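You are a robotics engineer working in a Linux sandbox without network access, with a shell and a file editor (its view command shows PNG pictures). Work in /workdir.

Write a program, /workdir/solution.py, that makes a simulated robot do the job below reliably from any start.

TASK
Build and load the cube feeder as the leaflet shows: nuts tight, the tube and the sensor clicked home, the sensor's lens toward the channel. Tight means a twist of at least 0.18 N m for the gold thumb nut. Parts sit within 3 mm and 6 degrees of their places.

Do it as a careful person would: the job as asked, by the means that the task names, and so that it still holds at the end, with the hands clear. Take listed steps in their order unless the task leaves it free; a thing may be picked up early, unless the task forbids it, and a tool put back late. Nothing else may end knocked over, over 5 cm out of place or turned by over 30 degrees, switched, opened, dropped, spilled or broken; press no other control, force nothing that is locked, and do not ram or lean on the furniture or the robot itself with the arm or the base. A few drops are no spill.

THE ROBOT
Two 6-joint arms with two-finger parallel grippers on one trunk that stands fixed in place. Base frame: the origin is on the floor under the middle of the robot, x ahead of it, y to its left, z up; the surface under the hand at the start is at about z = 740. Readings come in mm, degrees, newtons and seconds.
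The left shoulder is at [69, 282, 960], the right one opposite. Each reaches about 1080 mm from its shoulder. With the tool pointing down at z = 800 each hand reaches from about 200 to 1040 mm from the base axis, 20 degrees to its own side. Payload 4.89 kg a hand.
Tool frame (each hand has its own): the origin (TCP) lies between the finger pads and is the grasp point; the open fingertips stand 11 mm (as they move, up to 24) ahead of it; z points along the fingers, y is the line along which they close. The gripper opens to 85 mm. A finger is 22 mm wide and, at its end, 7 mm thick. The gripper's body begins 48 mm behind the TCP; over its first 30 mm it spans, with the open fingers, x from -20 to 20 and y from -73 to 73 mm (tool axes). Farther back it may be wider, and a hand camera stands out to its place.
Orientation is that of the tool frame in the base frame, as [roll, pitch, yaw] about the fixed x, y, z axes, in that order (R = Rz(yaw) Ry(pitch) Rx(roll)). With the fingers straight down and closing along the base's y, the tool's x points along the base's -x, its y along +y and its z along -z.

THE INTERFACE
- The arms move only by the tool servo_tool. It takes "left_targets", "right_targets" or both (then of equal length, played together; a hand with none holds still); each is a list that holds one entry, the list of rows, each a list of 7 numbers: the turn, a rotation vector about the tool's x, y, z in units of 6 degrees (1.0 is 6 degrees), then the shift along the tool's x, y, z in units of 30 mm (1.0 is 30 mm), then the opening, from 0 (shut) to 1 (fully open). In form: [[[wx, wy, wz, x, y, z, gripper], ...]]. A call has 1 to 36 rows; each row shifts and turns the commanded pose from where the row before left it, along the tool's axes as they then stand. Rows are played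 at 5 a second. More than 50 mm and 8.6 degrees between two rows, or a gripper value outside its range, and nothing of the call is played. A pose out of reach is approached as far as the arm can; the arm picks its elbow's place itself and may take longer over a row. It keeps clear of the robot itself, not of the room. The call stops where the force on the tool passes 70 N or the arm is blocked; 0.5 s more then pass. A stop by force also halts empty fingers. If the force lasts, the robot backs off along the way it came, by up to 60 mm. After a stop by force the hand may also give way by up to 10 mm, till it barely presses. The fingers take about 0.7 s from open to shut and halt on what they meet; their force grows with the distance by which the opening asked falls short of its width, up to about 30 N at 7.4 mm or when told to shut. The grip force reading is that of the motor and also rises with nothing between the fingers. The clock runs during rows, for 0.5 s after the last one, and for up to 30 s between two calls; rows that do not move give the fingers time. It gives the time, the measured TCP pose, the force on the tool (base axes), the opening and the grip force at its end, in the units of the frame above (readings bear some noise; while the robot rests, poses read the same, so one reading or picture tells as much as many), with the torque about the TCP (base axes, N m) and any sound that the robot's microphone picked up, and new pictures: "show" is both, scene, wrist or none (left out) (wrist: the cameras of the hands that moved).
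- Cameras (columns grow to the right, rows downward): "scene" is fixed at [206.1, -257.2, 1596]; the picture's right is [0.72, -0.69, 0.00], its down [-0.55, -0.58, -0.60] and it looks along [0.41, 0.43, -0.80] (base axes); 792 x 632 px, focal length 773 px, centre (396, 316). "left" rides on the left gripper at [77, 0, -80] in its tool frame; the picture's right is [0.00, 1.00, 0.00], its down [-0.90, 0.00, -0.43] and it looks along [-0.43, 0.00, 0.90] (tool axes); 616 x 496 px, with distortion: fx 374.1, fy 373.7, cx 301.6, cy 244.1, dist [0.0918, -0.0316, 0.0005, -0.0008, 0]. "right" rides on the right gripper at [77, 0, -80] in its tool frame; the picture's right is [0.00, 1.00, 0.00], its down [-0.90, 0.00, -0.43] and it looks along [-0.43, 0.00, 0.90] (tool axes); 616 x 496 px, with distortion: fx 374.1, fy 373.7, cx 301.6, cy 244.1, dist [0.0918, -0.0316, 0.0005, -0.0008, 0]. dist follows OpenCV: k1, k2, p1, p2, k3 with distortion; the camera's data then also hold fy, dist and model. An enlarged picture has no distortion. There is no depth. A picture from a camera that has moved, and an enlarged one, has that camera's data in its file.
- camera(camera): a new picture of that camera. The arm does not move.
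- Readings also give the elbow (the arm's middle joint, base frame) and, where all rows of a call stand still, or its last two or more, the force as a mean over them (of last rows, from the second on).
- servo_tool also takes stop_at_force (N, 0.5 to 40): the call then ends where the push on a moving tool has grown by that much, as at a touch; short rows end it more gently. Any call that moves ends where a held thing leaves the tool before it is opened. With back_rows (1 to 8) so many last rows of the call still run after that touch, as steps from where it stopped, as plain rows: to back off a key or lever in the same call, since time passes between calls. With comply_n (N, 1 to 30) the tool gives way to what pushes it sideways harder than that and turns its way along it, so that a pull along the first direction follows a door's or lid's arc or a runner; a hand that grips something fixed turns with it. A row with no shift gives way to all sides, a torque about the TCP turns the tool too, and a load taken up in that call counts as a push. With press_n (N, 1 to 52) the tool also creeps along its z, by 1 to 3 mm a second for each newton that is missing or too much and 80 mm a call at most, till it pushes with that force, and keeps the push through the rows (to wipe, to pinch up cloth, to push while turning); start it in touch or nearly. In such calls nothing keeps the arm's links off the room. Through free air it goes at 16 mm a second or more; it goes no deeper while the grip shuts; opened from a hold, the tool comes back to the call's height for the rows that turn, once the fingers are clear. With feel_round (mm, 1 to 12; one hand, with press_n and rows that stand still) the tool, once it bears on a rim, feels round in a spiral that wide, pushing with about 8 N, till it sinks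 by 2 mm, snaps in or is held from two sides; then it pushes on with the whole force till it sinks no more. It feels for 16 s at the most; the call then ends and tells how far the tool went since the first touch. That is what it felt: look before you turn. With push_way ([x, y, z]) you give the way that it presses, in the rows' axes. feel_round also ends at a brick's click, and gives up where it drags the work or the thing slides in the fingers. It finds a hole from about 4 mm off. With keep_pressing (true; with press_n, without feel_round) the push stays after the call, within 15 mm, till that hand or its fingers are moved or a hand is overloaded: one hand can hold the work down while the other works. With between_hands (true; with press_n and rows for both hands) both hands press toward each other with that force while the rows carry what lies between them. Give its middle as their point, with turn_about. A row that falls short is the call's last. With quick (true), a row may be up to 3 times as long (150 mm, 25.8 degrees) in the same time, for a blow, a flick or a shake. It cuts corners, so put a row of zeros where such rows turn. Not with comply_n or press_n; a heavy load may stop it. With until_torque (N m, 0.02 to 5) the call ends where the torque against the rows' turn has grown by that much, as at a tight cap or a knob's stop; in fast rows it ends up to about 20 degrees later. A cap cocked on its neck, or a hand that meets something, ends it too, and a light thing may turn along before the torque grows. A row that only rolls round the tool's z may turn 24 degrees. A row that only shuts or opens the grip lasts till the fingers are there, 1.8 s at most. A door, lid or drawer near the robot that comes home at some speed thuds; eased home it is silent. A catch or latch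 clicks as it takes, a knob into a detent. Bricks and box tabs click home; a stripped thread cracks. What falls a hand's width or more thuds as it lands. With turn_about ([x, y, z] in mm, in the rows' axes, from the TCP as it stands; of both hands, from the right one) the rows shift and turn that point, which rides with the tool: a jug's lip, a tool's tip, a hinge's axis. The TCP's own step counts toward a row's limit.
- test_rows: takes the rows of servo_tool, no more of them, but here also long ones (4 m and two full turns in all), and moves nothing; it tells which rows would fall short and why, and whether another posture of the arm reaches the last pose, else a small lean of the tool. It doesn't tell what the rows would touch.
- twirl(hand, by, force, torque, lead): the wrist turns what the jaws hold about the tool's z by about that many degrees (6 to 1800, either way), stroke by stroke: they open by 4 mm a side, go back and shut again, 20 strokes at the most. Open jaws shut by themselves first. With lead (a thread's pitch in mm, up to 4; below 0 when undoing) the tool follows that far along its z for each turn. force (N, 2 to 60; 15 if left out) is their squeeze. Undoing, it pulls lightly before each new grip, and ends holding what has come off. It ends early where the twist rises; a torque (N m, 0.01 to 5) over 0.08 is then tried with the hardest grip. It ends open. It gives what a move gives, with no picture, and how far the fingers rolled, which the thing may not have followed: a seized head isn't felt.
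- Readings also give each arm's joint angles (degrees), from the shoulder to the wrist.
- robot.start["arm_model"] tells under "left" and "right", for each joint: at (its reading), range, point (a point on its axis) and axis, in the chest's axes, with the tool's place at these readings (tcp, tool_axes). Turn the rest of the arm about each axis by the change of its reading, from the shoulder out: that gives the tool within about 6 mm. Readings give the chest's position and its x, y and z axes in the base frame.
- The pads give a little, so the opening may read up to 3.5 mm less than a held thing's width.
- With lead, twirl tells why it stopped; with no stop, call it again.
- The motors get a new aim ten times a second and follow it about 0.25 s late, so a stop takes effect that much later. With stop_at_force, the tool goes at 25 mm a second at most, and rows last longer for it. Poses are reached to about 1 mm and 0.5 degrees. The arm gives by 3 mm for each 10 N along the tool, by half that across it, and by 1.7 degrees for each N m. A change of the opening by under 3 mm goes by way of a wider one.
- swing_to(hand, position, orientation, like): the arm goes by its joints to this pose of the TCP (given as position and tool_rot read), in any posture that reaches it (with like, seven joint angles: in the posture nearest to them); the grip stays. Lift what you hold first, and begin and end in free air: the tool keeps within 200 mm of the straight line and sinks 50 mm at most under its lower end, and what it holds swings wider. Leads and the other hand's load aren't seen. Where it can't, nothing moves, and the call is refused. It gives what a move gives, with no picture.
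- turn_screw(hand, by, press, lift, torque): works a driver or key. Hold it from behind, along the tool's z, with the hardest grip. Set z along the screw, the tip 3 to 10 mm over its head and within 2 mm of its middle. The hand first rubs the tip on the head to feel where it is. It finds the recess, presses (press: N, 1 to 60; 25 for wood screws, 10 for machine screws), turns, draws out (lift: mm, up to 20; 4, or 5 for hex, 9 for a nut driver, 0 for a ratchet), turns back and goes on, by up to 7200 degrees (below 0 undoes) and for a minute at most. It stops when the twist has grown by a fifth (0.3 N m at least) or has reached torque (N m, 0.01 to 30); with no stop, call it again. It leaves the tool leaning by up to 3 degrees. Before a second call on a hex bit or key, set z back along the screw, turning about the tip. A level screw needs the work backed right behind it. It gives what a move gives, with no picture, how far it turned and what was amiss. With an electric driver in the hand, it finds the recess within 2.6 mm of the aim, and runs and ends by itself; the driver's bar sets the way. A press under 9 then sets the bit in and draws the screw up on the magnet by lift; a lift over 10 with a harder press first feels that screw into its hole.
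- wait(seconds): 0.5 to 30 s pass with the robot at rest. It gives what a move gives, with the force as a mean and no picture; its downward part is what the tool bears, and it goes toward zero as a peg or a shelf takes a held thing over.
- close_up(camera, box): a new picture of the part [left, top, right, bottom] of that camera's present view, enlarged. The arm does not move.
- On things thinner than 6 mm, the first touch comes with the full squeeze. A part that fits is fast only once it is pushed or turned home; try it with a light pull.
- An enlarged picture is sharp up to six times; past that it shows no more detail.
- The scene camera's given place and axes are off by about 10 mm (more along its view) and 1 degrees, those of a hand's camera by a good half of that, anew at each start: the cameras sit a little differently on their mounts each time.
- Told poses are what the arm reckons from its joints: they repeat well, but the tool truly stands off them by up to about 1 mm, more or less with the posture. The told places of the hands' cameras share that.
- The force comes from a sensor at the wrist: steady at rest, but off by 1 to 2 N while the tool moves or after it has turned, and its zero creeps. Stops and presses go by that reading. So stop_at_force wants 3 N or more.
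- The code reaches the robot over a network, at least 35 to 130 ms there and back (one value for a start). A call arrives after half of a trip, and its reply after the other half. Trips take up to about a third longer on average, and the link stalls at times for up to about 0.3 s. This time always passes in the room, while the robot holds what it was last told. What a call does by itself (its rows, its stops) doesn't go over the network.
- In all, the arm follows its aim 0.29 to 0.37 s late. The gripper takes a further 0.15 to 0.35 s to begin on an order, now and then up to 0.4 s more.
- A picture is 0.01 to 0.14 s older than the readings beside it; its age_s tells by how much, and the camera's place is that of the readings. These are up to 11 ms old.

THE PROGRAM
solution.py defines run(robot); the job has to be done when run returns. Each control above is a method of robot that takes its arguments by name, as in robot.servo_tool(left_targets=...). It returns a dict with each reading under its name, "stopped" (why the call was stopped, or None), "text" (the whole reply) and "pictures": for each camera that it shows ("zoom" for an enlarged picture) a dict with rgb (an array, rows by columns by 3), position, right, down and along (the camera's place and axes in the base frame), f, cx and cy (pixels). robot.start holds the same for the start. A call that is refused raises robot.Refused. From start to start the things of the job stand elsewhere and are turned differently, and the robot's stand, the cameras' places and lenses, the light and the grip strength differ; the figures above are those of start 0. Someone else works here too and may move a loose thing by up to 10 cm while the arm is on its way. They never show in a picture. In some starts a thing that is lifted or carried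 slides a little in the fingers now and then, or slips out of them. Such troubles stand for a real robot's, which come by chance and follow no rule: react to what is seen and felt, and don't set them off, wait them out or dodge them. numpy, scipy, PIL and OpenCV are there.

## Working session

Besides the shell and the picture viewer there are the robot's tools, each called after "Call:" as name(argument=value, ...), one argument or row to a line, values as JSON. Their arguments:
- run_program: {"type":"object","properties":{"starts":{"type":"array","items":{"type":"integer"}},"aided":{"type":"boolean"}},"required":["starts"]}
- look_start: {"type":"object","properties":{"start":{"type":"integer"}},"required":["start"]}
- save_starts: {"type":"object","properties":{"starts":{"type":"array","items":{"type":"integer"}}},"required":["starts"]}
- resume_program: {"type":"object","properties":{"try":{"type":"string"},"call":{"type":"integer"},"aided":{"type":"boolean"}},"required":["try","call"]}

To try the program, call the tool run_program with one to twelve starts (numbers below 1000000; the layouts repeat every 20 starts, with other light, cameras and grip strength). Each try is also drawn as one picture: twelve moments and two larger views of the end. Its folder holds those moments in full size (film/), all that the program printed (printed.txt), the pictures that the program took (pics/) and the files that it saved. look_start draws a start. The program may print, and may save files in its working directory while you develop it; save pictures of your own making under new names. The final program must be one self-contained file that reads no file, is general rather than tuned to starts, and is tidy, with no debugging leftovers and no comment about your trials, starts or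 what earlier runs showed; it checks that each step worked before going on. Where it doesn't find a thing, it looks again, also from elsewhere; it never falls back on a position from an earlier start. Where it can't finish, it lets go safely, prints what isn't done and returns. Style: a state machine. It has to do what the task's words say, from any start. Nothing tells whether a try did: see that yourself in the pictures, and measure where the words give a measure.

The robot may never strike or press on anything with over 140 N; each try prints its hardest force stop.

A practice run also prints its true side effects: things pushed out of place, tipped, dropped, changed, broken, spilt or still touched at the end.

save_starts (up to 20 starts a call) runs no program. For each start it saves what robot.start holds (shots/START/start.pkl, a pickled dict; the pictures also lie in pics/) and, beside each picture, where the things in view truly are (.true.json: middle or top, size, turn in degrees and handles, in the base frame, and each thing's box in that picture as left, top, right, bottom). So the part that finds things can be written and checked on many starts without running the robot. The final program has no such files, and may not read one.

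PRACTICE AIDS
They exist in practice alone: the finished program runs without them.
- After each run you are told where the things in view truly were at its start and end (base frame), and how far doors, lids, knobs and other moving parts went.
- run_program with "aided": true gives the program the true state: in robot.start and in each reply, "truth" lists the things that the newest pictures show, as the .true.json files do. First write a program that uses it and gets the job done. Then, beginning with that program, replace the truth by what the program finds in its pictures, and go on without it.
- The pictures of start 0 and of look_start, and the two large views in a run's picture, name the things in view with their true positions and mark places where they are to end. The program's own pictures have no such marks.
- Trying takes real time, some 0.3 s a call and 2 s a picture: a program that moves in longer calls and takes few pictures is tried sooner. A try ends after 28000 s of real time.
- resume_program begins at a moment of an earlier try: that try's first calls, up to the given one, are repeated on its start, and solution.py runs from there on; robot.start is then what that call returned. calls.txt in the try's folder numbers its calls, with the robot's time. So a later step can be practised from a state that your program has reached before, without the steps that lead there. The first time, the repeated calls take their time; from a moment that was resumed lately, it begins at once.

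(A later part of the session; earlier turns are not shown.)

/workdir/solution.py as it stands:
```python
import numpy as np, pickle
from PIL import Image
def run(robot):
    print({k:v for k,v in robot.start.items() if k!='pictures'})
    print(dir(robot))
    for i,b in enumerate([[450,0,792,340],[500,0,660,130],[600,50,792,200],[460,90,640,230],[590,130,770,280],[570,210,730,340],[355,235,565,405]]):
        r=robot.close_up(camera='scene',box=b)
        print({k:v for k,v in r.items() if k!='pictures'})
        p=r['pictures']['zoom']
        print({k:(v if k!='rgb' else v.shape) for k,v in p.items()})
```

View /workdir/pics/scenesB.png

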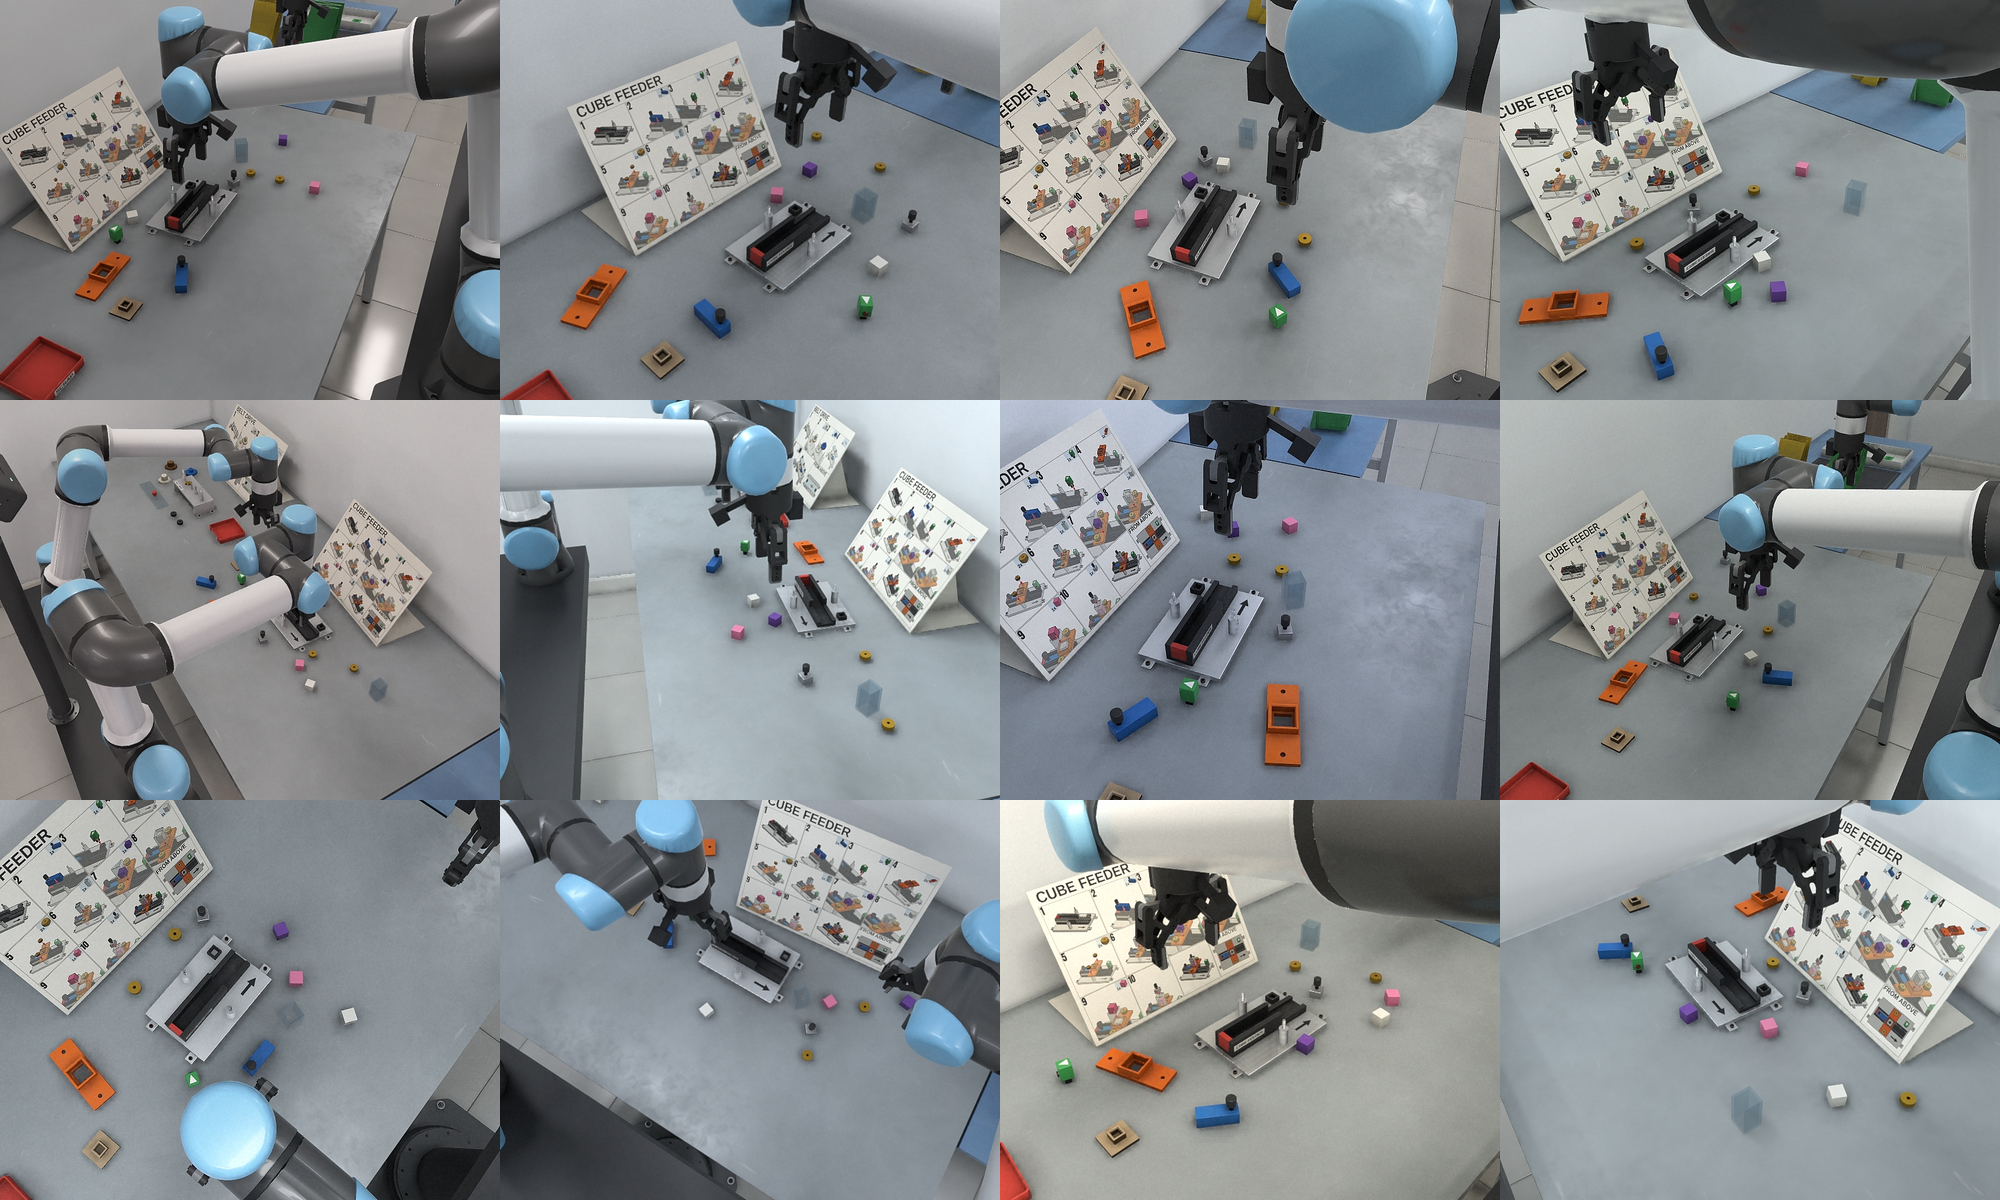

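View /workdir/pics/lefts.png

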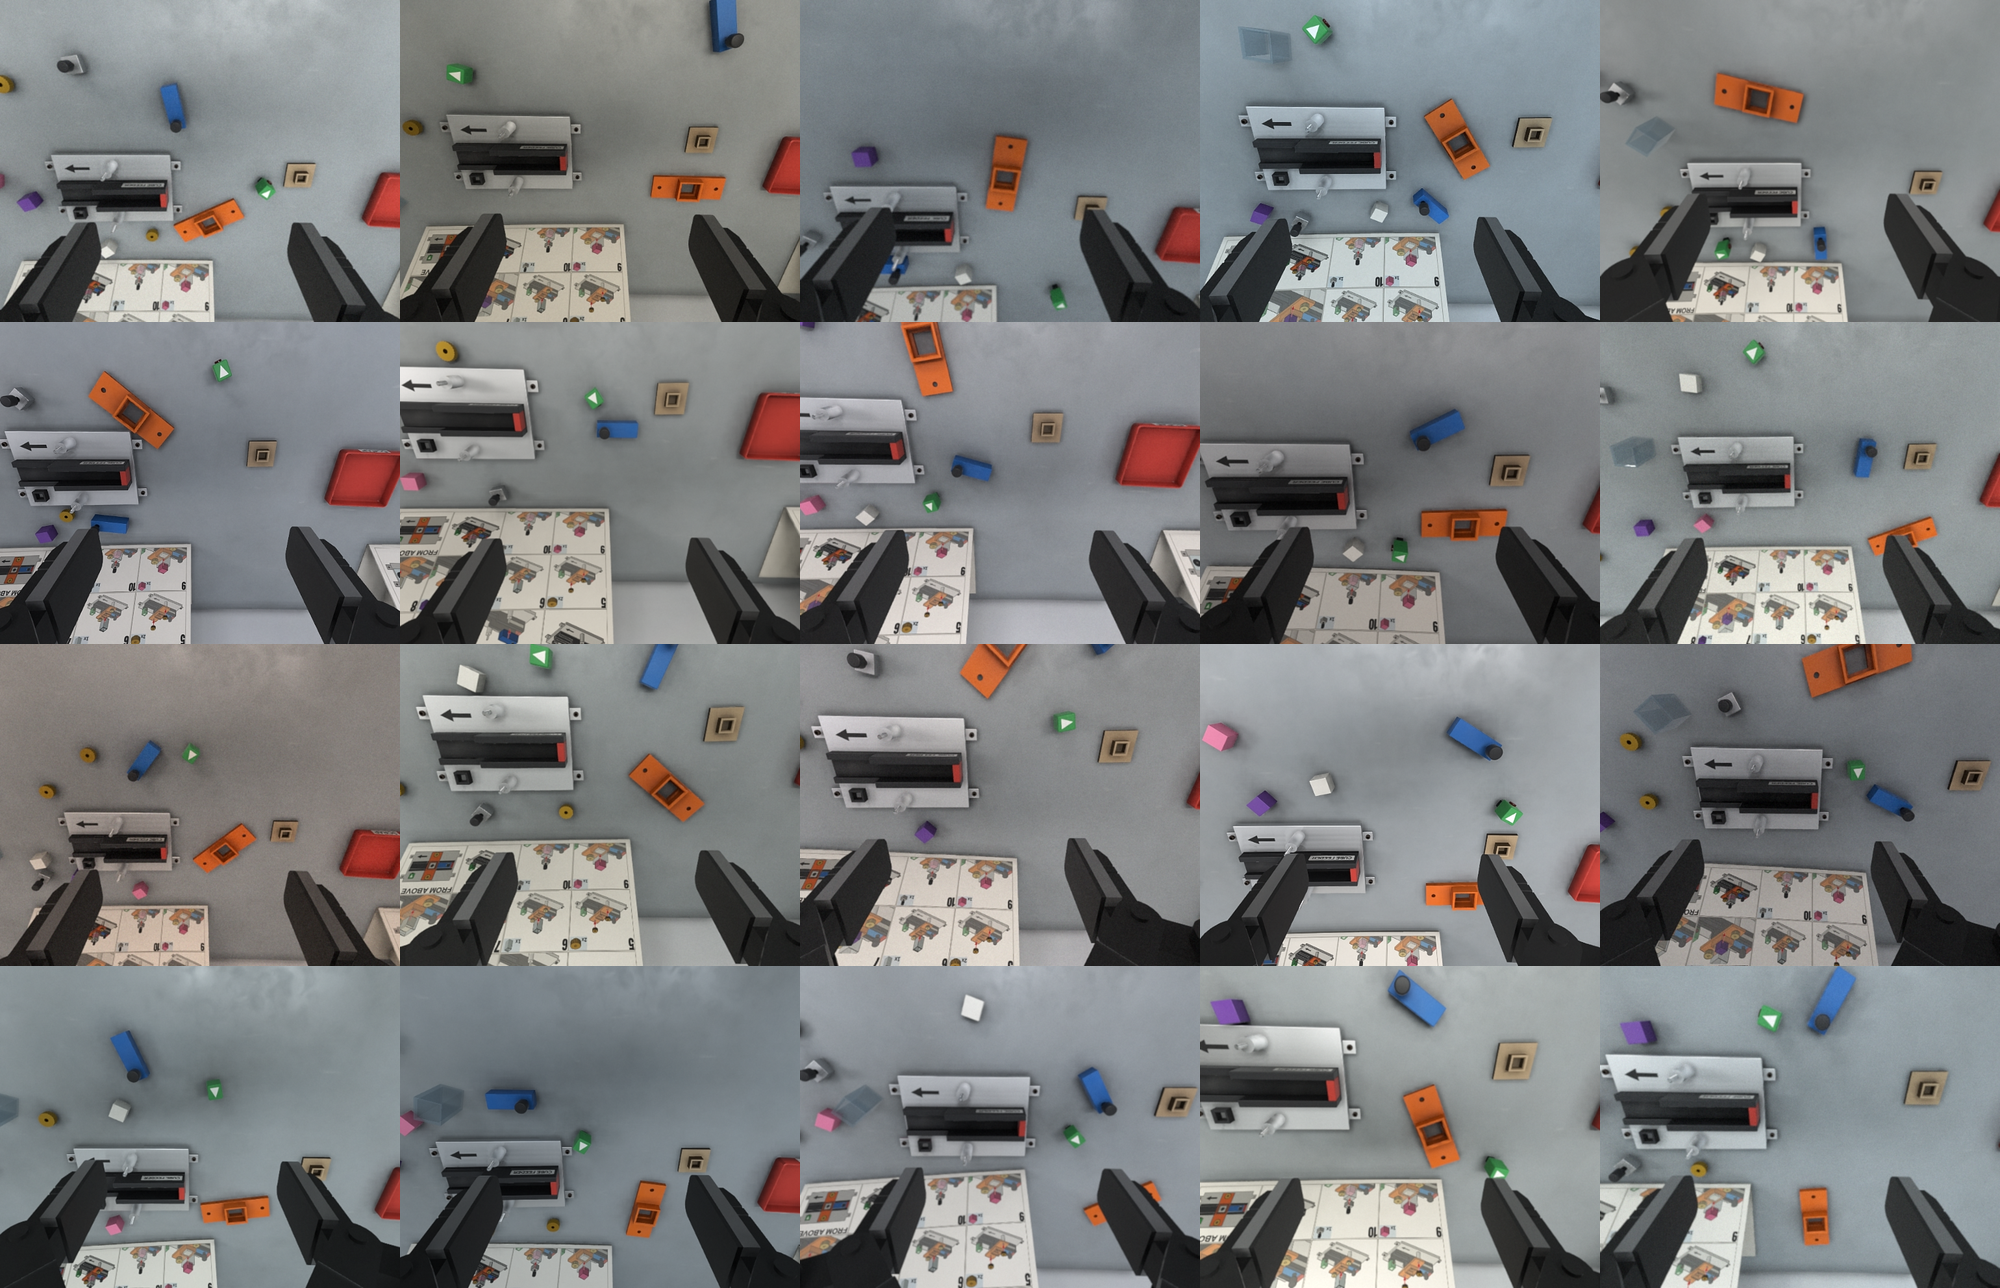

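```bash
cd /workdir; cat > dev/xlib.py <<'EOF'
import numpy as np, pickle, time
from scipy.spatial.transform import Rotation as Ro
def down(yaw=0.,tilt=0.,roll=0.):
    return Ro.from_euler('z',yaw,degrees=True).as_matrix()@np.diag([-1.,1,-1])@Ro.from_euler('y',tilt,degrees=True).as_matrix()@Ro.from_euler('x',roll,degrees=True).as_matrix()
class X:
    def __init__(s,robot):
        s.r=robot; s.last=robot.start; s.g={'left':1.,'right':1.}; s.log=[]
        for h in s.g:
            if robot.start.get(h+'_width',85)<80: s.g[h]=0. if robot.start[h+'_finger_force']>8 else robot.start[h+'_width']/85
    def pose(s,h):
        return np.array(s.last[h+'_position']),Ro.from_euler('xyz',s.last[h+'_tool_rot'],degrees=True).as_matrix()
    def call(s,name,h=None,**k):
        t=time.time()
        r=getattr(s.r,name)(**k)
        if 'left_position' in r: s.last=r
        skip=('right' if h=='left' else 'left' if h else '??')
        print(name,'|'.join(l for l in r['text'].split('\n') if not l.startswith(('chest',skip)) and 'elbow' not in l).replace((h or '')+'_',''),'STOP',r['stopped'],'%.1fs'%(time.time()-t))
        return r
    def rows(s,h,p,R,step=40.,ang=8.,g=None):
        p0,R0=s.pose(h)
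        if R is None: R=R0
        if g is not None: s.g[h]=g
        p=np.array(p,float)
        rv=Ro.from_matrix(R0.T@R).as_rotvec()
        n=int(max(1,np.ceil(np.linalg.norm(p-p0)/step),np.ceil(np.degrees(np.linalg.norm(rv))/ang)))
        rows=[];Rc=R0
        for i in range(n):
            rows.append([*(np.degrees(rv/n)/6),*(Rc.T@(p-p0)/n/30),s.g[h]]); Rc=Rc@Ro.from_rotvec(rv/n).as_matrix()
        return [[float(v) for v in r] for r in rows]
    def go(s,h,p,R=None,step=40.,ang=8.,g=None,hold=0,**k):
        rows=s.rows(h,p,R,step,ang,g); rows+=[[0,0,0,0,0,0,s.g[h]]]*hold
        print('>> go',np.round(p,1))
        for i in range(0,len(rows),36):
            r=s.call('servo_tool',h,**{h+'_targets':[rows[i:i+36]]},**k)
        return r
    def still(s,h,n=1,g=None,**k):
        if g is not None: s.g[h]=g
        return s.call('servo_tool',h,**{h+'_targets':[[[0,0,0,0,0,0,s.g[h]]]*n]},**k)
    def pic(s,h,box=None,tag=''):
        r=s.r.close_up(camera=h,box=box) if box else s.r.camera(camera=h)
        p=dict(r['pictures']['zoom' if box else h])
        p.update(hand=h,tag=tag,truth=r.get('truth'))
        if h!='scene': p.update(tool=s.pose(h),width=s.last[h+'_width'],joints=s.last[h+'_joint angles'])
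        s.log.append(p); return r
    def save(s):
        pickle.dump(s.log,open('log.pkl','wb'))
EOF
cat > dev/e1.py <<'EOF'
def run(robot):
    x=X(robot)
    C=np.array([690,130,760.])
    h='left'
    r=x.pic(h); print({k:v for k,v in r.items() if k not in('pictures','truth')})
    for yaw,tilt,d in [(0,25,230),(0,0,230),(90,5,230),(-90,5,230),(160,25,230),(45,25,200),(-45,-10,230)]:
        R=down(yaw,tilt)
        al=R@np.array([-.43,0,.903])
        p=C-al*(d+40)-R@np.array([77,0,-80.])
        x.go(h,p,R); x.still(h)
        x.pic(h); x.pic(h,[154,124,462,372])
    x.go(h,[600,300,1000],down())
    x.call('wait',h,seconds=1)
    for g in [0.7,0.5,0.3,0.]:
        x.still(h,g=g); x.pic(h)
    x.pic(h,[0,0,616,496])
    r=robot.test_rows(left_targets=[[[0,0,0,-15,0,0,1]]]); print(r['text'], r.keys())
    r=robot.test_rows(left_targets=[[[0,0,0,-1,0,0,1]]]); print(r['text'])
    r=robot.test_rows(left_targets=[[[0,0,0,0,-18,0,1]]]); print(r['text'])
    r=robot.test_rows(left_targets=[[[0,0,20,0,0,0,1],[0,0,20,0,0,0,1]]]); print(r['text'])
    x.save()
EOF
cat dev/xlib.py dev/e1.py > solution.py
```

```text
(no output)
```

Call:
run_program(
  starts=[0],
  aided=true,
)

```text
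start 0: the program ran to its end; ended at 36 s after 44 calls; force stops 0; side effects: none; picture: runs/003_start0/film.png
truly, at the start (base frame, mm): blue pusher middle [532.0, 277.0, 765.0], turned -168.0 degrees; orange bridge middle [774.0, 337.0, 751.0], turned 29.0 degrees; purple cube middle [716.0, -4.0, 752.0], turned -70.0 degrees; white cube middle [839.0, 123.0, 752.0], turned 33.0 degrees; pink cube middle [673.0, -59.0, 752.0], turned 73.0 degrees; steel weight middle [470.0, 130.0, 762.0], turned 9.0 degrees; gold thumb nut middle [807.0, 219.0, 747.0], turned -107.0 degrees; gold thumb nut middle [500.0, 17.0, 747.0], turned 39.0 degrees; magazine tube middle [638.0, -249.0, 771.0], turned 133.0 degrees; green sensor middle [679.0, 438.0, 762.0], turned -127.0 degrees; sensor stand middle [665.0, 505.0, 748.0], turned -90.0 degrees
truly, at the end (base frame, mm): blue pusher middle [532.0, 277.0, 765.0], turned -168.0 degrees; orange bridge middle [774.0, 337.0, 751.0], turned 29.0 degrees; purple cube middle [716.0, -4.0, 752.0], turned -70.0 degrees; white cube middle [839.0, 123.0, 752.0], turned 33.0 degrees; pink cube middle [673.0, -59.0, 752.0], turned 73.0 degrees; steel weight middle [470.0, 130.0, 762.0], turned 9.0 degrees; gold thumb nut middle [807.0, 219.0, 747.0], turned -107.0 degrees; gold thumb nut middle [500.0, 17.0, 747.0], turned 39.0 degrees; magazine tube middle [638.0, -249.0, 771.0], turned 133.0 degrees; green sensor middle [679.0, 438.0, 762.0], turned -127.0 degrees; sensor stand middle [665.0, 505.0, 748.0], turned -90.0 degrees; feeder leaflet middle [979.0, 137.0, 873.0], turned -91.0 degrees
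, -0.01]|width: 85.2|finger_force: 0.0|joint angles: [-1.6, 9.2, 0.0, 101.4, 110.9, 89.7, -1.7]|left joints allow a turn about the tool's z of: [170.0, -170.0] STOP None 1.2s
wait time_s: 30.1|position: [599.4, 300.0, 999.6]|tool_rot: [-179.8, 0.2, 179.8]|force: [-0.3, -0.3, 0.0]|mean force: [-0.38, -0.37, -0.17]|ft_torque: [0.03, -0.05, 0.0]|width: 85.2|finger_force: 0.1|joint angles: [-1.6, 9.3, 0.0, 101.3, 110.8, 89.8, -1.8] STOP None 0.9s
servo_tool time_s: 31.4|position: [599.4, 300.0, 999.6]|tool_rot: [-179.8, 0.2, 179.8]|force: [-0.3, -0.3, -0.1]|mean force: [-0.38, -0.34, -0.12]|ft_torque: [0.02, -0.04, 0.0]|width: 59.2|finger_force: 0.1|joint angles: [-1.6, 9.3, 0.0, 101.3, 110.8, 89.8, -1.8]|left joints allow a turn about the tool's z of: [170.0, -170.0] STOP None 0.7s
servo_tool time_s: 32.5|position: [599.4, 300.0, 999.6]|tool_rot: [-179.8, 0.2, 179.8]|force: [-0.5, -0.4, -0.2]|mean force: [-0.43, -0.3, -0.14]|ft_torque: [0.05, -0.07, 0.0]|width: 42.4|finger_force: 0.0|joint angles: [-1.6, 9.3, 0.0, 101.3, 110.8, 89.8, -1.8]|left joints allow a turn about the tool's z of: [170.0, -170.0] STOP None 0.6s
servo_tool time_s: 33.9|position: [599.4, 300.0, 999.6]|tool_rot: [-179.8, 0.2, 179.8]|force: [-0.3, -0.1, -0.1]|mean force: [-0.38, -0.26, -0.14]|ft_torque: [0.0, -0.04, 0.0]|width: 25.2|finger_force: 0.0|joint angles: [-1.6, 9.3, 0.0, 101.3, 110.8, 89.8, -1.8]|left joints allow a turn about the tool's z of: [170.0, -170.0] STOP None 0.8s
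servo_tool time_s: 35.2|position: [599.4, 300.0, 999.6]|tool_rot: [-179.8, 0.2, 179.8]|force: [-0.6, -0.2, -0.2]|mean force: [-0.37, -0.3, -0.18]|ft_torque: [0.03, -0.08, -0.01]|width: 0.0|finger_force: 21.6|joint angles: [-1.6, 9.3, 0.0, 101.3, 110.8, 89.8, -1.8]|left joints allow a turn about the tool's z of: [170.0, -170.0] STOP None 0.6s
left hand would fall short: row 1 (row 1: joint 3 at its end (1 is at the shoulder); short by 120.0 mm and 0.0 degrees; no clear posture reaches the last pose from here) dict_keys(['stopped', 'text', 'left hand would fall short', 'truth', 'pictures'])
every row is in reach
left hand would fall short: row 1 (row 1: the arm would meet the other arm; short by 63.0 mm and 0.0 degrees; no clear posture reaches the last pose from here; it does with the tool turned by [-30.0, 0.0, 0.0] degrees about the base axes)
left hand would fall short: row 2 (row 2: joint 6 at its end (1 is at the shoulder); short by 1.0 mm and 66.0 degrees; another posture of the arm reaches the last pose)
```

```bash
cd /workdir; ls runs runs/003*; cut -c1-330 runs/003*/printed.txt
```

```text
runs:
002_start0
003_start0

runs/003_start0:
calls.txt
film
film.png
log.pkl
pics
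printed.txt
solution.py
{'stopped': None, 'text': 'taken', 'taken': ''}
>> go [723.8 130.  925. ]
servo_tool time_s: 3.3|position: [723.9, 130.8, 925.3]|tool_rot: [-179.7, -25.0, 179.7]|force: [-1.7, 1.3, 0.2]|ft_torque: [-0.13, -0.18, 0.07]|width: 85.2|finger_force: 0.1|joint angles: [11.2, 50.3, 0.0, 46.3, 72.0, 85.1, 9.9]|left joints allow a turn about the tool's z of: [180.0, -160.0] STOP None 1.3s
servo_tool time_s: 5.1|position: [723.9, 130.8, 925.3]|tool_rot: [-179.7, -25.0, 179.7]|force: [-1.7, 1.4, 0.0]|mean force: [-1.59, 1.32, 0.01]|ft_torque: [-0.13, -0.17, 0.07]|width: 85.2|finger_force: 0.0|joint angles: [11.2, 50.3, 0.0, 46.2, 72.0, 85.1, 9.9]|left joints allow a turn about the tool's z of: [180.0, -160.0] STOP 
>> go [650.9 130.  923.8]
servo_tool time_s: 6.7|position: [650.3, 129.5, 922.7]|tool_rot: [179.6, -0.2, 180.0]|force: [-0.2, 0.0, 0.0]|ft_torque: [0.0, -0.02, 0.0]|width: 85.2|finger_force: 0.1|joint angles: [14.6, 27.1, 0.0, 89.0, 115.9, 90.3, 14.6]|left joints allow a turn about the tool's z of: [190.0, -160.0] STOP None 0.7s
servo_tool time_s: 7.6|position: [650.4, 129.3, 923.7]|tool_rot: [179.6, -0.3, 180.0]|force: [-0.4, 0.2, -0.3]|mean force: [-0.43, -0.03, -0.1]|ft_torque: [-0.03, -0.06, 0.0]|width: 85.2|finger_force: 0.0|joint angles: [14.6, 27.1, 0.0, 88.9, 115.7, 90.3, 14.6]|left joints allow a turn about the tool's z of: [190.0, -160.0] STOP
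>> go [690.  105.3 926.6]
servo_tool time_s: 10.9|position: [690.3, 105.5, 926.9]|tool_rot: [-179.9, -5.2, -89.8]|force: [3.0, -0.8, 2.6]|ft_torque: [0.14, 0.48, -0.19]|width: 85.2|finger_force: 0.0|joint angles: [13.8, 31.5, 0.0, 82.0, 114.9, 85.0, 104.0]|left joints allow a turn about the tool's z of: [280.0, -70.0] STOP None 1.3s
servo_tool time_s: 11.8|position: [690.3, 105.5, 926.5]|tool_rot: [-179.9, -5.2, -89.9]|force: [2.6, -0.8, 2.9]|mean force: [2.62, -0.75, 2.67]|ft_torque: [0.15, 0.42, -0.2]|width: 85.2|finger_force: 0.1|joint angles: [13.8, 31.5, 0.0, 82.1, 115.0, 85.0, 104.0]|left joints allow a turn about the tool's z of: [280.0, -70.0] STOP 
>> go [690.  154.7 926.6]
servo_tool time_s: 14.6|position: [690.6, 126.2, 927.0]|tool_rot: [-180.0, -5.2, -18.5]|force: [4.2, -1.8, 3.6]|ft_torque: [0.27, 0.69, -0.22]|width: 85.2|finger_force: 0.0|joint angles: [13.7, 29.4, 0.0, 86.5, 121.0, 89.5, 175.2]|left hand out of reach, approached as far as the arm can: row 10 (row 10: joint 6 at its end (1 is 
servo_tool time_s: 15.5|position: [690.6, 126.1, 926.9]|tool_rot: [-180.0, -5.2, -18.6]|force: [4.0, -2.0, 3.2]|mean force: [4.14, -1.73, 3.29]|ft_torque: [0.3, 0.65, -0.22]|width: 85.2|finger_force: 0.1|joint angles: [13.7, 29.4, 0.0, 86.5, 121.0, 89.5, 175.2]|left joints allow a turn about the tool's z of: [350.0, 0.0] STOP No
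>> go [658.2 141.6 925. ]
servo_tool time_s: 16.9|position: [657.6, 141.6, 924.8]|tool_rot: [-179.8, -25.1, -19.8]|force: [3.7, -1.1, 3.2]|ft_torque: [0.22, 0.74, -0.23]|width: 85.2|finger_force: 0.1|joint angles: [12.1, 21.0, 0.0, 109.6, 155.5, 86.9, 173.0]|left joints allow a turn about the tool's z of: [340.0, 0.0] STOP None 0.6s
servo_tool time_s: 17.8|position: [657.6, 141.4, 924.5]|tool_rot: [-179.8, -25.0, -19.8]|force: [3.7, -1.2, 3.0]|mean force: [3.75, -0.96, 3.18]|ft_torque: [0.22, 0.73, -0.23]|width: 85.2|finger_force: 0.2|joint angles: [12.1, 21.1, 0.0, 109.5, 155.3, 87.0, 173.0]|left joints allow a turn about the tool's z of: [340.0, 0.0] STOP
>> go [714.1 154.1 895. ]
servo_tool time_s: 21.6|position: [714.0, 154.1, 895.2]|tool_rot: [-179.8, -25.1, -135.2]|force: [0.0, 0.7, 1.7]|ft_torque: [0.02, 0.0, -0.06]|width: 85.2|finger_force: 0.0|joint angles: [4.6, 40.7, 0.0, 70.0, 93.9, 71.1, 46.6]|left joints allow a turn about the tool's z of: [220.0, -120.0] STOP None 1.5s
servo_tool time_s: 22.4|position: [714.0, 154.0, 895.2]|tool_rot: [-179.9, -25.0, -135.1]|force: [-0.1, 0.8, 2.0]|mean force: [-0.09, 0.67, 1.68]|ft_torque: [0.01, -0.03, -0.05]|width: 85.2|finger_force: 0.2|joint angles: [4.6, 40.7, 0.0, 70.0, 94.0, 71.1, 46.7]|left joints allow a turn about the tool's z of: [220.0, -120.0] STO
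>> go [642.7 177.3 914.5]
servo_tool time_s: 25.7|position: [642.6, 177.2, 914.7]|tool_rot: [179.9, 9.9, 134.7]|force: [-1.8, 0.2, -1.5]|ft_torque: [-0.08, -0.3, 0.13]|width: 85.2|finger_force: 0.0|joint angles: [8.0, 21.0, 0.0, 102.7, 131.6, 84.1, -36.9]|left joints allow a turn about the tool's z of: [130.0, -210.0] STOP None 1.4s
servo_tool time_s: 26.6|position: [642.7, 177.2, 914.5]|tool_rot: [180.0, 9.9, 134.8]|force: [-1.6, 0.2, -1.3]|mean force: [-1.65, 0.29, -1.51]|ft_torque: [-0.08, -0.26, 0.11]|width: 85.2|finger_force: 0.0|joint angles: [8.0, 21.1, 0.0, 102.6, 131.6, 84.1, -36.8]|left joints allow a turn about the tool's z of: [130.0, -210.0] ST
>> go [ 600  300 1000]
servo_tool time_s: 28.6|position: [599.3, 300.2, 999.9]|tool_rot: [-179.7, 0.3, 179.9]|force: [-0.5, 0.0, -0.2]|ft_torque: [-0.01, -0.07, -0.01]|width: 85.2|finger_force: 0.0|joint angles: [-1.6, 9.2, 0.0, 101.4, 110.9, 89.7, -1.7]|left joints allow a turn about the tool's z of: [170.0, -170.0] STOP None 1.2s
wait time_s: 30.1|position: [599.4, 300.0, 999.6]|tool_rot: [-179.8, 0.2, 179.8]|force: [-0.3, -0.3, 0.0]|mean force: [-0.38, -0.37, -0.17]|ft_torque: [0.03, -0.05, 0.0]|width: 85.2|finger_force: 0.1|joint angles: [-1.6, 9.3, 0.0, 101.3, 110.8, 89.8, -1.8] STOP None 0.9s
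servo_tool time_s: 31.4|position: [599.4, 300.0, 999.6]|tool_rot: [-179.8, 0.2, 179.8]|force: [-0.3, -0.3, -0.1]|mean force: [-0.38, -0.34, -0.12]|ft_torque: [0.02, -0.04, 0.0]|width: 59.2|finger_force: 0.1|joint angles: [-1.6, 9.3, 0.0, 101.3, 110.8, 89.8, -1.8]|left joints allow a turn about the tool's z of: [170.0, -170.0] ST
servo_tool time_s: 32.5|position: [599.4, 300.0, 999.6]|tool_rot: [-179.8, 0.2, 179.8]|force: [-0.5, -0.4, -0.2]|mean force: [-0.43, -0.3, -0.14]|ft_torque: [0.05, -0.07, 0.0]|width: 42.4|finger_force: 0.0|joint angles: [-1.6, 9.3, 0.0, 101.3, 110.8, 89.8, -1.8]|left joints allow a turn about the tool's z of: [170.0, -170.0] STO
servo_tool time_s: 33.9|position: [599.4, 300.0, 999.6]|tool_rot: [-179.8, 0.2, 179.8]|force: [-0.3, -0.1, -0.1]|mean force: [-0.38, -0.26, -0.14]|ft_torque: [0.0, -0.04, 0.0]|width: 25.2|finger_force: 0.0|joint angles: [-1.6, 9.3, 0.0, 101.3, 110.8, 89.8, -1.8]|left joints allow a turn about the tool's z of: [170.0, -170.0] STO
servo_tool time_s: 35.2|position: [599.4, 300.0, 999.6]|tool_rot: [-179.8, 0.2, 179.8]|force: [-0.6, -0.2, -0.2]|mean force: [-0.37, -0.3, -0.18]|ft_torque: [0.03, -0.08, -0.01]|width: 0.0|finger_force: 21.6|joint angles: [-1.6, 9.3, 0.0, 101.3, 110.8, 89.8, -1.8]|left joints allow a turn about the tool's z of: [170.0, -170.0] S
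left hand would fall short: row 1 (row 1: joint 3 at its end (1 is at the shoulder); short by 120.0 mm and 0.0 degrees; no clear posture reaches the last pose from here) dict_keys(['stopped', 'text', 'left hand would fall short', 'truth', 'pictures'])
every row is in reach
left hand would fall short: row 1 (row 1: the arm would meet the other arm; short by 63.0 mm and 0.0 degrees; no clear posture reaches the last pose from here; it does with the tool turned by [-30.0, 0.0, 0.0] degrees about the base axes)
left hand would fall short: row 2 (row 2: joint 6 at its end (1 is at the shoulder); short by 1.0 mm and 66.0 degrees; another posture of the arm reaches the last pose)
```

```bash
cd /workdir; cat > dev/u.py <<'EOF'
import pickle,numpy as np,glob,json,cv2
from PIL import Image
from scipy.spatial.transform import Rotation as Ro
np.set_printoptions(suppress=True,precision=3,linewidth=200)
def load(n,s='*'):
    return pickle.load(open(sorted(glob.glob(f'/workdir/runs/{n:03d}_start{s}/log.pkl'))[0],'rb'))
def mosaic(ims,cols,name,scale=1.):
    h=max(i.shape[0] for i in ims);w=max(i.shape[1] for i in ims)
    rows=(len(ims)+cols-1)//cols
    M=np.zeros((rows*h,cols*w,3),np.uint8)
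    for k,i in enumerate(ims):
        if i.ndim==2: i=np.dstack([i]*3)
        M[k//cols*h:k//cols*h+i.shape[0],k%cols*w:k%cols*w+i.shape[1]]=i
    if scale!=1: M=cv2.resize(M,None,fx=scale,fy=scale,interpolation=cv2.INTER_AREA if scale<1 else cv2.INTER_CUBIC)
    Image.fromarray(M).save('/workdir/pics/'+name+'.png')
EOF
cd dev; python3 -c "
from u import *
L=load(3)
for i,p in enumerate(L):
    t,R=p['tool']
    print(i,R.T@(p['position']-t),R.T@p['along'],R.T@p['right'],p['f'],p['cx'],p['cy'],p.get('fy'),p['rgb'].shape,p['age_s'])
mosaic([L[i]['rgb'] for i in [1,2,3,5,6,12]],3,'a')
mosaic([L[i]['rgb'] for i in [15,16,17,18,19,14]],3,'b')
"
```

```text
0 [ 76.461   0.7   -79.634] [-0.43  -0.001  0.903] [-0.001  1.     0.   ] 374.1 301.6 244.1 373.7 (496, 616, 3) 0.021
1 [ 76.693   0.494 -79.986] [-0.43  -0.001  0.903] [-0.     1.     0.001] 374.1 301.6 244.1 373.7 (496, 616, 3) 0.036
2 [ 76.693   0.494 -79.986] [-0.43  -0.001  0.903] [-0.     1.     0.001] 759.0 295.1 242.5 None (500, 616, 3) 0.039
3 [ 76.618   0.456 -79.699] [-0.431 -0.     0.902] [-0.001  1.    -0.   ] 374.1 301.6 244.1 373.7 (496, 616, 3) 0.05
4 [ 76.618   0.456 -79.699] [-0.431 -0.     0.902] [-0.001  1.    -0.   ] 759.0 295.1 242.5 None (500, 616, 3) 0.033
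5 [ 76.24   -0.519 -79.718] [-0.431 -0.     0.902] [-0.001  1.    -0.   ] 374.1 301.6 244.1 373.7 (496, 616, 3) 0.03
6 [ 76.24   -0.519 -79.718] [-0.431 -0.     0.903] [-0.001  1.    -0.   ] 759.0 295.1 242.5 None (500, 616, 3) 0.046
7 [ 77.27   -0.675 -79.725] [-0.431  0.     0.902] [-0.  1. -0.] 374.1 301.6 244.1 373.7 (496, 616, 3) 0.039
8 [ 77.27   -0.675 -79.725] [-0.431  0.     0.902] [-0.  1. -0.] 759.0 295.1 242.5 None (500, 616, 3) 0.032
9 [ 77.046  -0.888 -79.483] [-0.431 -0.001  0.903] [-0.001  1.     0.   ] 374.1 301.6 244.1 373.7 (496, 616, 3) 0.054
10 [ 77.046  -0.888 -79.483] [-0.431 -0.001  0.903] [-0.001  1.     0.   ] 759.0 295.1 242.5 None (500, 616, 3) 0.037
11 [ 76.013   0.153 -80.189] [-0.43   0.     0.903] [-0.  1. -0.] 374.1 301.6 244.1 373.7 (496, 616, 3) 0.036
12 [ 76.013   0.153 -80.189] [-0.43   0.     0.903] [-0.  1. -0.] 759.0 295.1 242.5 None (500, 616, 3) 0.039
13 [ 76.946   0.819 -79.818] [-0.43   0.     0.903] [-0.  1. -0.] 374.1 301.6 244.1 373.7 (496, 616, 3) 0.044
14 [ 76.946   0.819 -79.818] [-0.43   0.     0.903] [-0.  1. -0.] 759.0 295.1 242.5 None (500, 616, 3) 0.047
15 [ 76.325   0.454 -79.869] [-0.43   0.     0.903] [-0.  1. -0.] 374.1 301.6 244.1 373.7 (496, 616, 3) 0.032
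16 [ 76.225   0.454 -79.869] [-0.43   0.     0.903] [-0.  1. -0.] 374.1 301.6 244.1 373.7 (496, 616, 3) 0.044
17 [ 76.325   0.454 -79.869] [-0.43   0.     0.903] [-0.  1. -0.] 374.1 301.6 244.1 373.7 (496, 616, 3) 0.022
18 [ 76.325   0.454 -79.869] [-0.43   0.     0.903] [-0.  1. -0.] 374.1 301.6 244.1 373.7 (496, 616, 3) 0.024
19 [ 76.325   0.454 -79.869] [-0.43   0.     0.903] [-0.  1. -0.] 389.4 301.3 246.7 None (500, 616, 3) 0.05
```

View /workdir/pics/a.png

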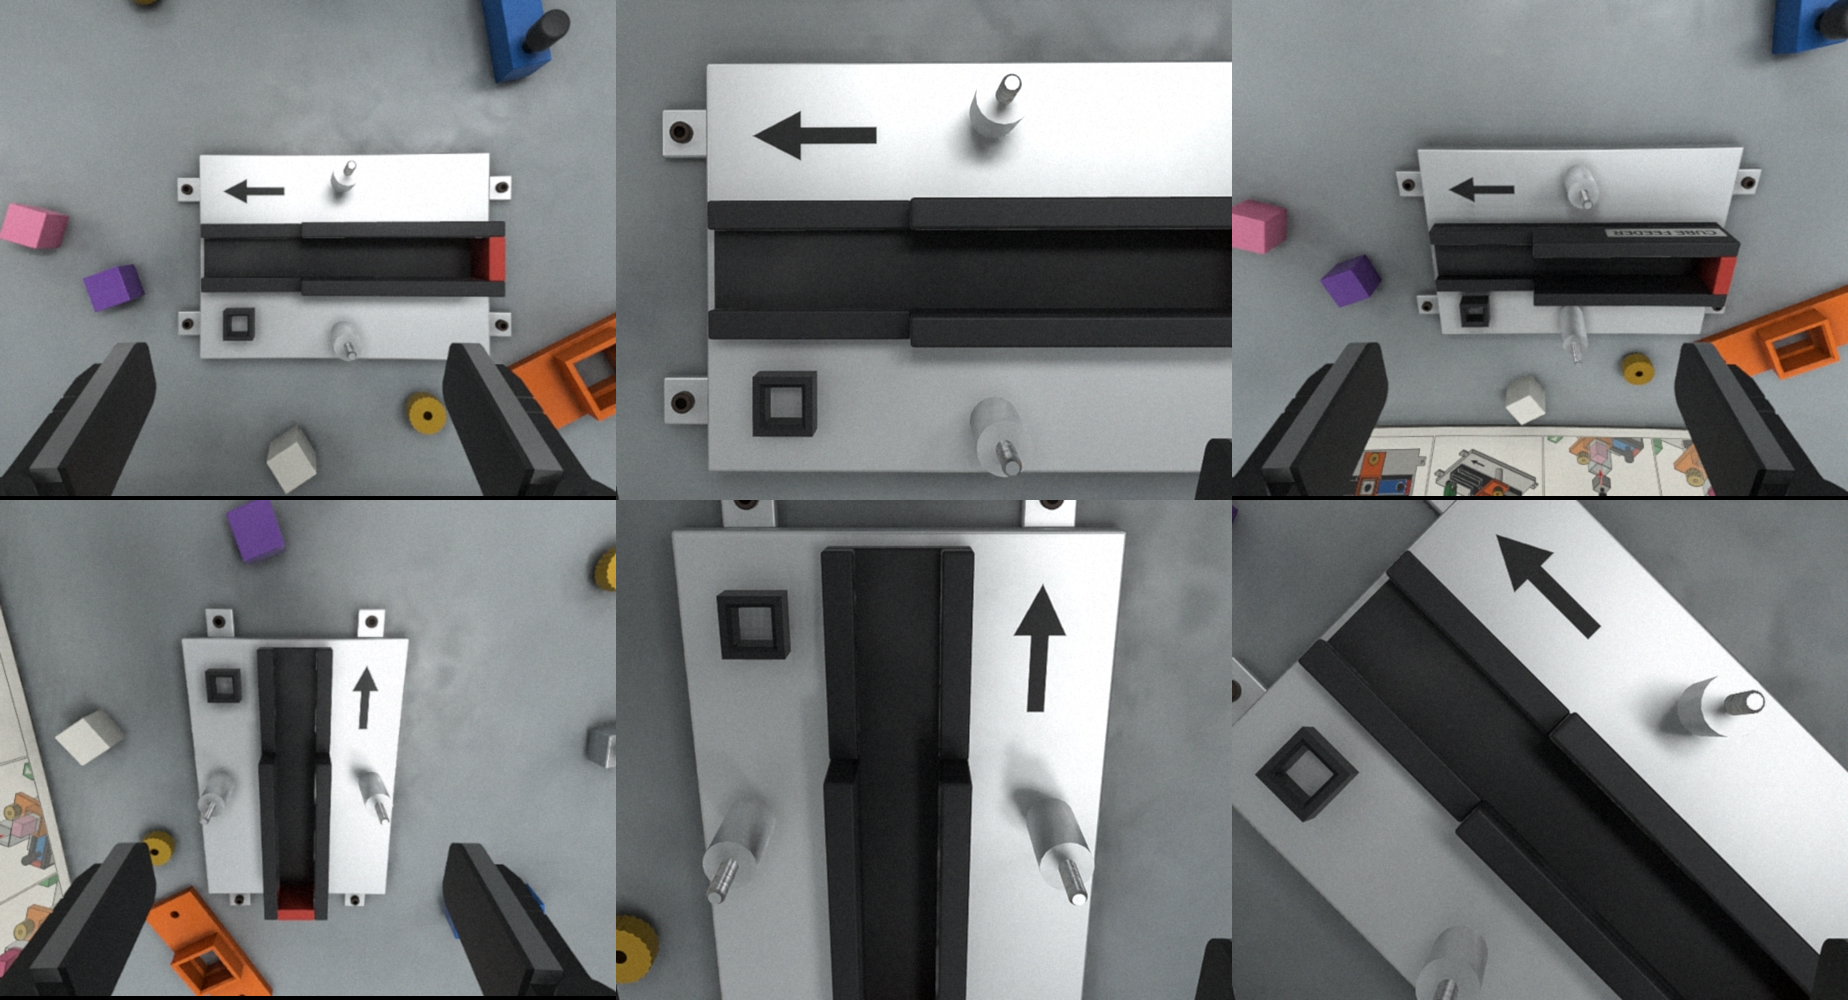

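View /workdir/pics/b.png

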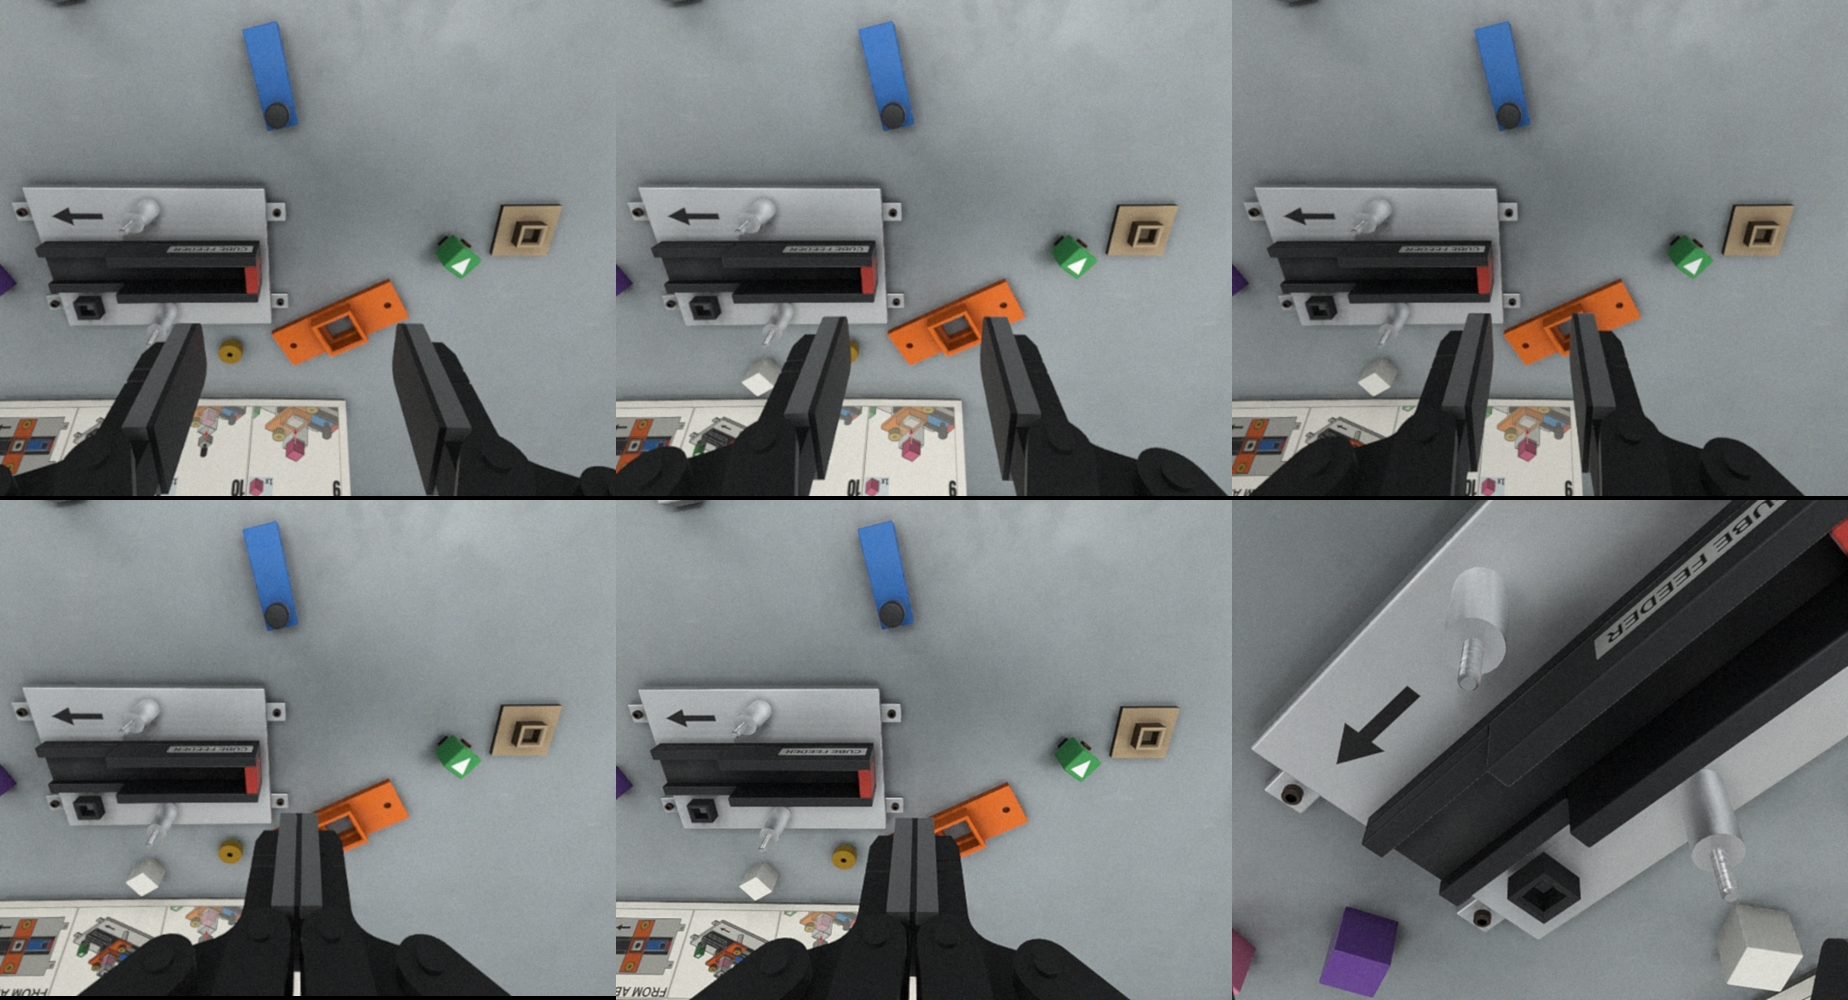

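```bash
cd /workdir; cat > dev/e2.py <<'EOF'
def run(robot):
    x=X(robot)
    T={}
    for t in robot.start['truth']: T[t['name']]=t
    def look(h,C,yaw,tilt,d,half,tag):
        R=down(yaw,tilt)
        al=R@np.array([-.43,0,.903])
        p=np.array(C)-al*d-R@np.array([77,0,-80.])
        x.go(h,p,R,hold=1)
        w=half/d*374
        x.pic(h,[int(302-w*1.24),int(244-w),int(302+w*1.24),int(244+w)],tag)
    import io,contextlib
    with contextlib.redirect_stdout(io.StringIO()):
        h='left'
        for yaw,tilt in [(0,25),(0,-25),(-80,-20),(-140,20),(-30,10),(80,-20),(140,20)]:
            look(h,[695,135,765],yaw,tilt,300,110,'base')
        look(h,[735,60,755],0,25,220,25,'socket')
        look(h,[735,60,755],70,-10,250,25,'socket')
        look(h,[645,135,790],0,-35,260,45,'post')
        for n,half in [('blue pusher',45),('green sensor',32),('orange bridge',70),('steel weight',32),('gold thumb nut',22)]:
            for yaw,tilt in [(0,25),(30,-30),(-70,-30)]:
                look(h,T[n]['centre'],yaw,tilt,290 if tilt<0 else 240,half,n)
            if n=='orange bridge':
                look(h,T[n]['centre'],0,25,220,32,n)
                look(h,T[n]['centre'],0,-10,250,32,n)
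        x.go(h,[500,400,1050],down())
        h='right'
        for yaw,tilt in [(0,25),(30,-30),(-70,-20),(0,0)]:
            look(h,T['magazine tube']['centre'],yaw,tilt,290 if tilt<0 else 240,45,'magazine tube')
        x.go(h,[600,-100,1000],down())
        for yaw,tilt in [(0,25),(0,-25),(-80,0),(-140,20),(-30,10),(80,-20),(140,20)]:
            look(h,[695,135,765],yaw,tilt,300,110,'base')
    x.save()
EOF
cat dev/xlib.py dev/e2.py > solution.py
```

```text
(no output)
```

Call:
run_program(
  starts=[0],
  aided=true,
)

```text
start 0: the program ran to its end; ended at 118 s after 78 calls; force stops 0; side effects: none; picture: runs/004_start0/film.png
truly, at the start (base frame, mm): blue pusher middle [532.0, 277.0, 765.0], turned -168.0 degrees; orange bridge middle [774.0, 337.0, 751.0], turned 29.0 degrees; purple cube middle [716.0, -4.0, 752.0], turned -70.0 degrees; white cube middle [839.0, 123.0, 752.0], turned 33.0 degrees; pink cube middle [673.0, -59.0, 752.0], turned 73.0 degrees; steel weight middle [470.0, 130.0, 762.0], turned 9.0 degrees; gold thumb nut middle [807.0, 219.0, 747.0], turned -107.0 degrees; gold thumb nut middle [500.0, 17.0, 747.0], turned 39.0 degrees; magazine tube middle [638.0, -249.0, 771.0], turned 133.0 degrees; green sensor middle [679.0, 438.0, 762.0], turned -127.0 degrees; sensor stand middle [665.0, 505.0, 748.0], turned -90.0 degrees
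truly, at the end (base frame, mm): blue pusher middle [532.0, 277.0, 765.0], turned -168.0 degrees; orange bridge middle [774.0, 337.0, 751.0], turned 29.0 degrees; purple cube middle [716.0, -4.0, 752.0], turned -70.0 degrees; white cube middle [839.0, 123.0, 752.0], turned 33.0 degrees; pink cube middle [673.0, -59.0, 752.0], turned 73.0 degrees; steel weight middle [470.0, 130.0, 762.0], turned 9.0 degrees; gold thumb nut middle [807.0, 219.0, 747.0], turned -107.0 degrees; gold thumb nut middle [500.0, 17.0, 747.0], turned 39.0 degrees; magazine tube middle [638.0, -249.0, 771.0], turned 133.0 degrees; green sensor middle [679.0, 438.0, 762.0], turned -127.0 degrees; feeder leaflet middle [979.0, 137.0, 873.0], turned -91.0 degrees; sensor stand middle [665.0, 505.0, 748.0], turned -90.0 degrees
```

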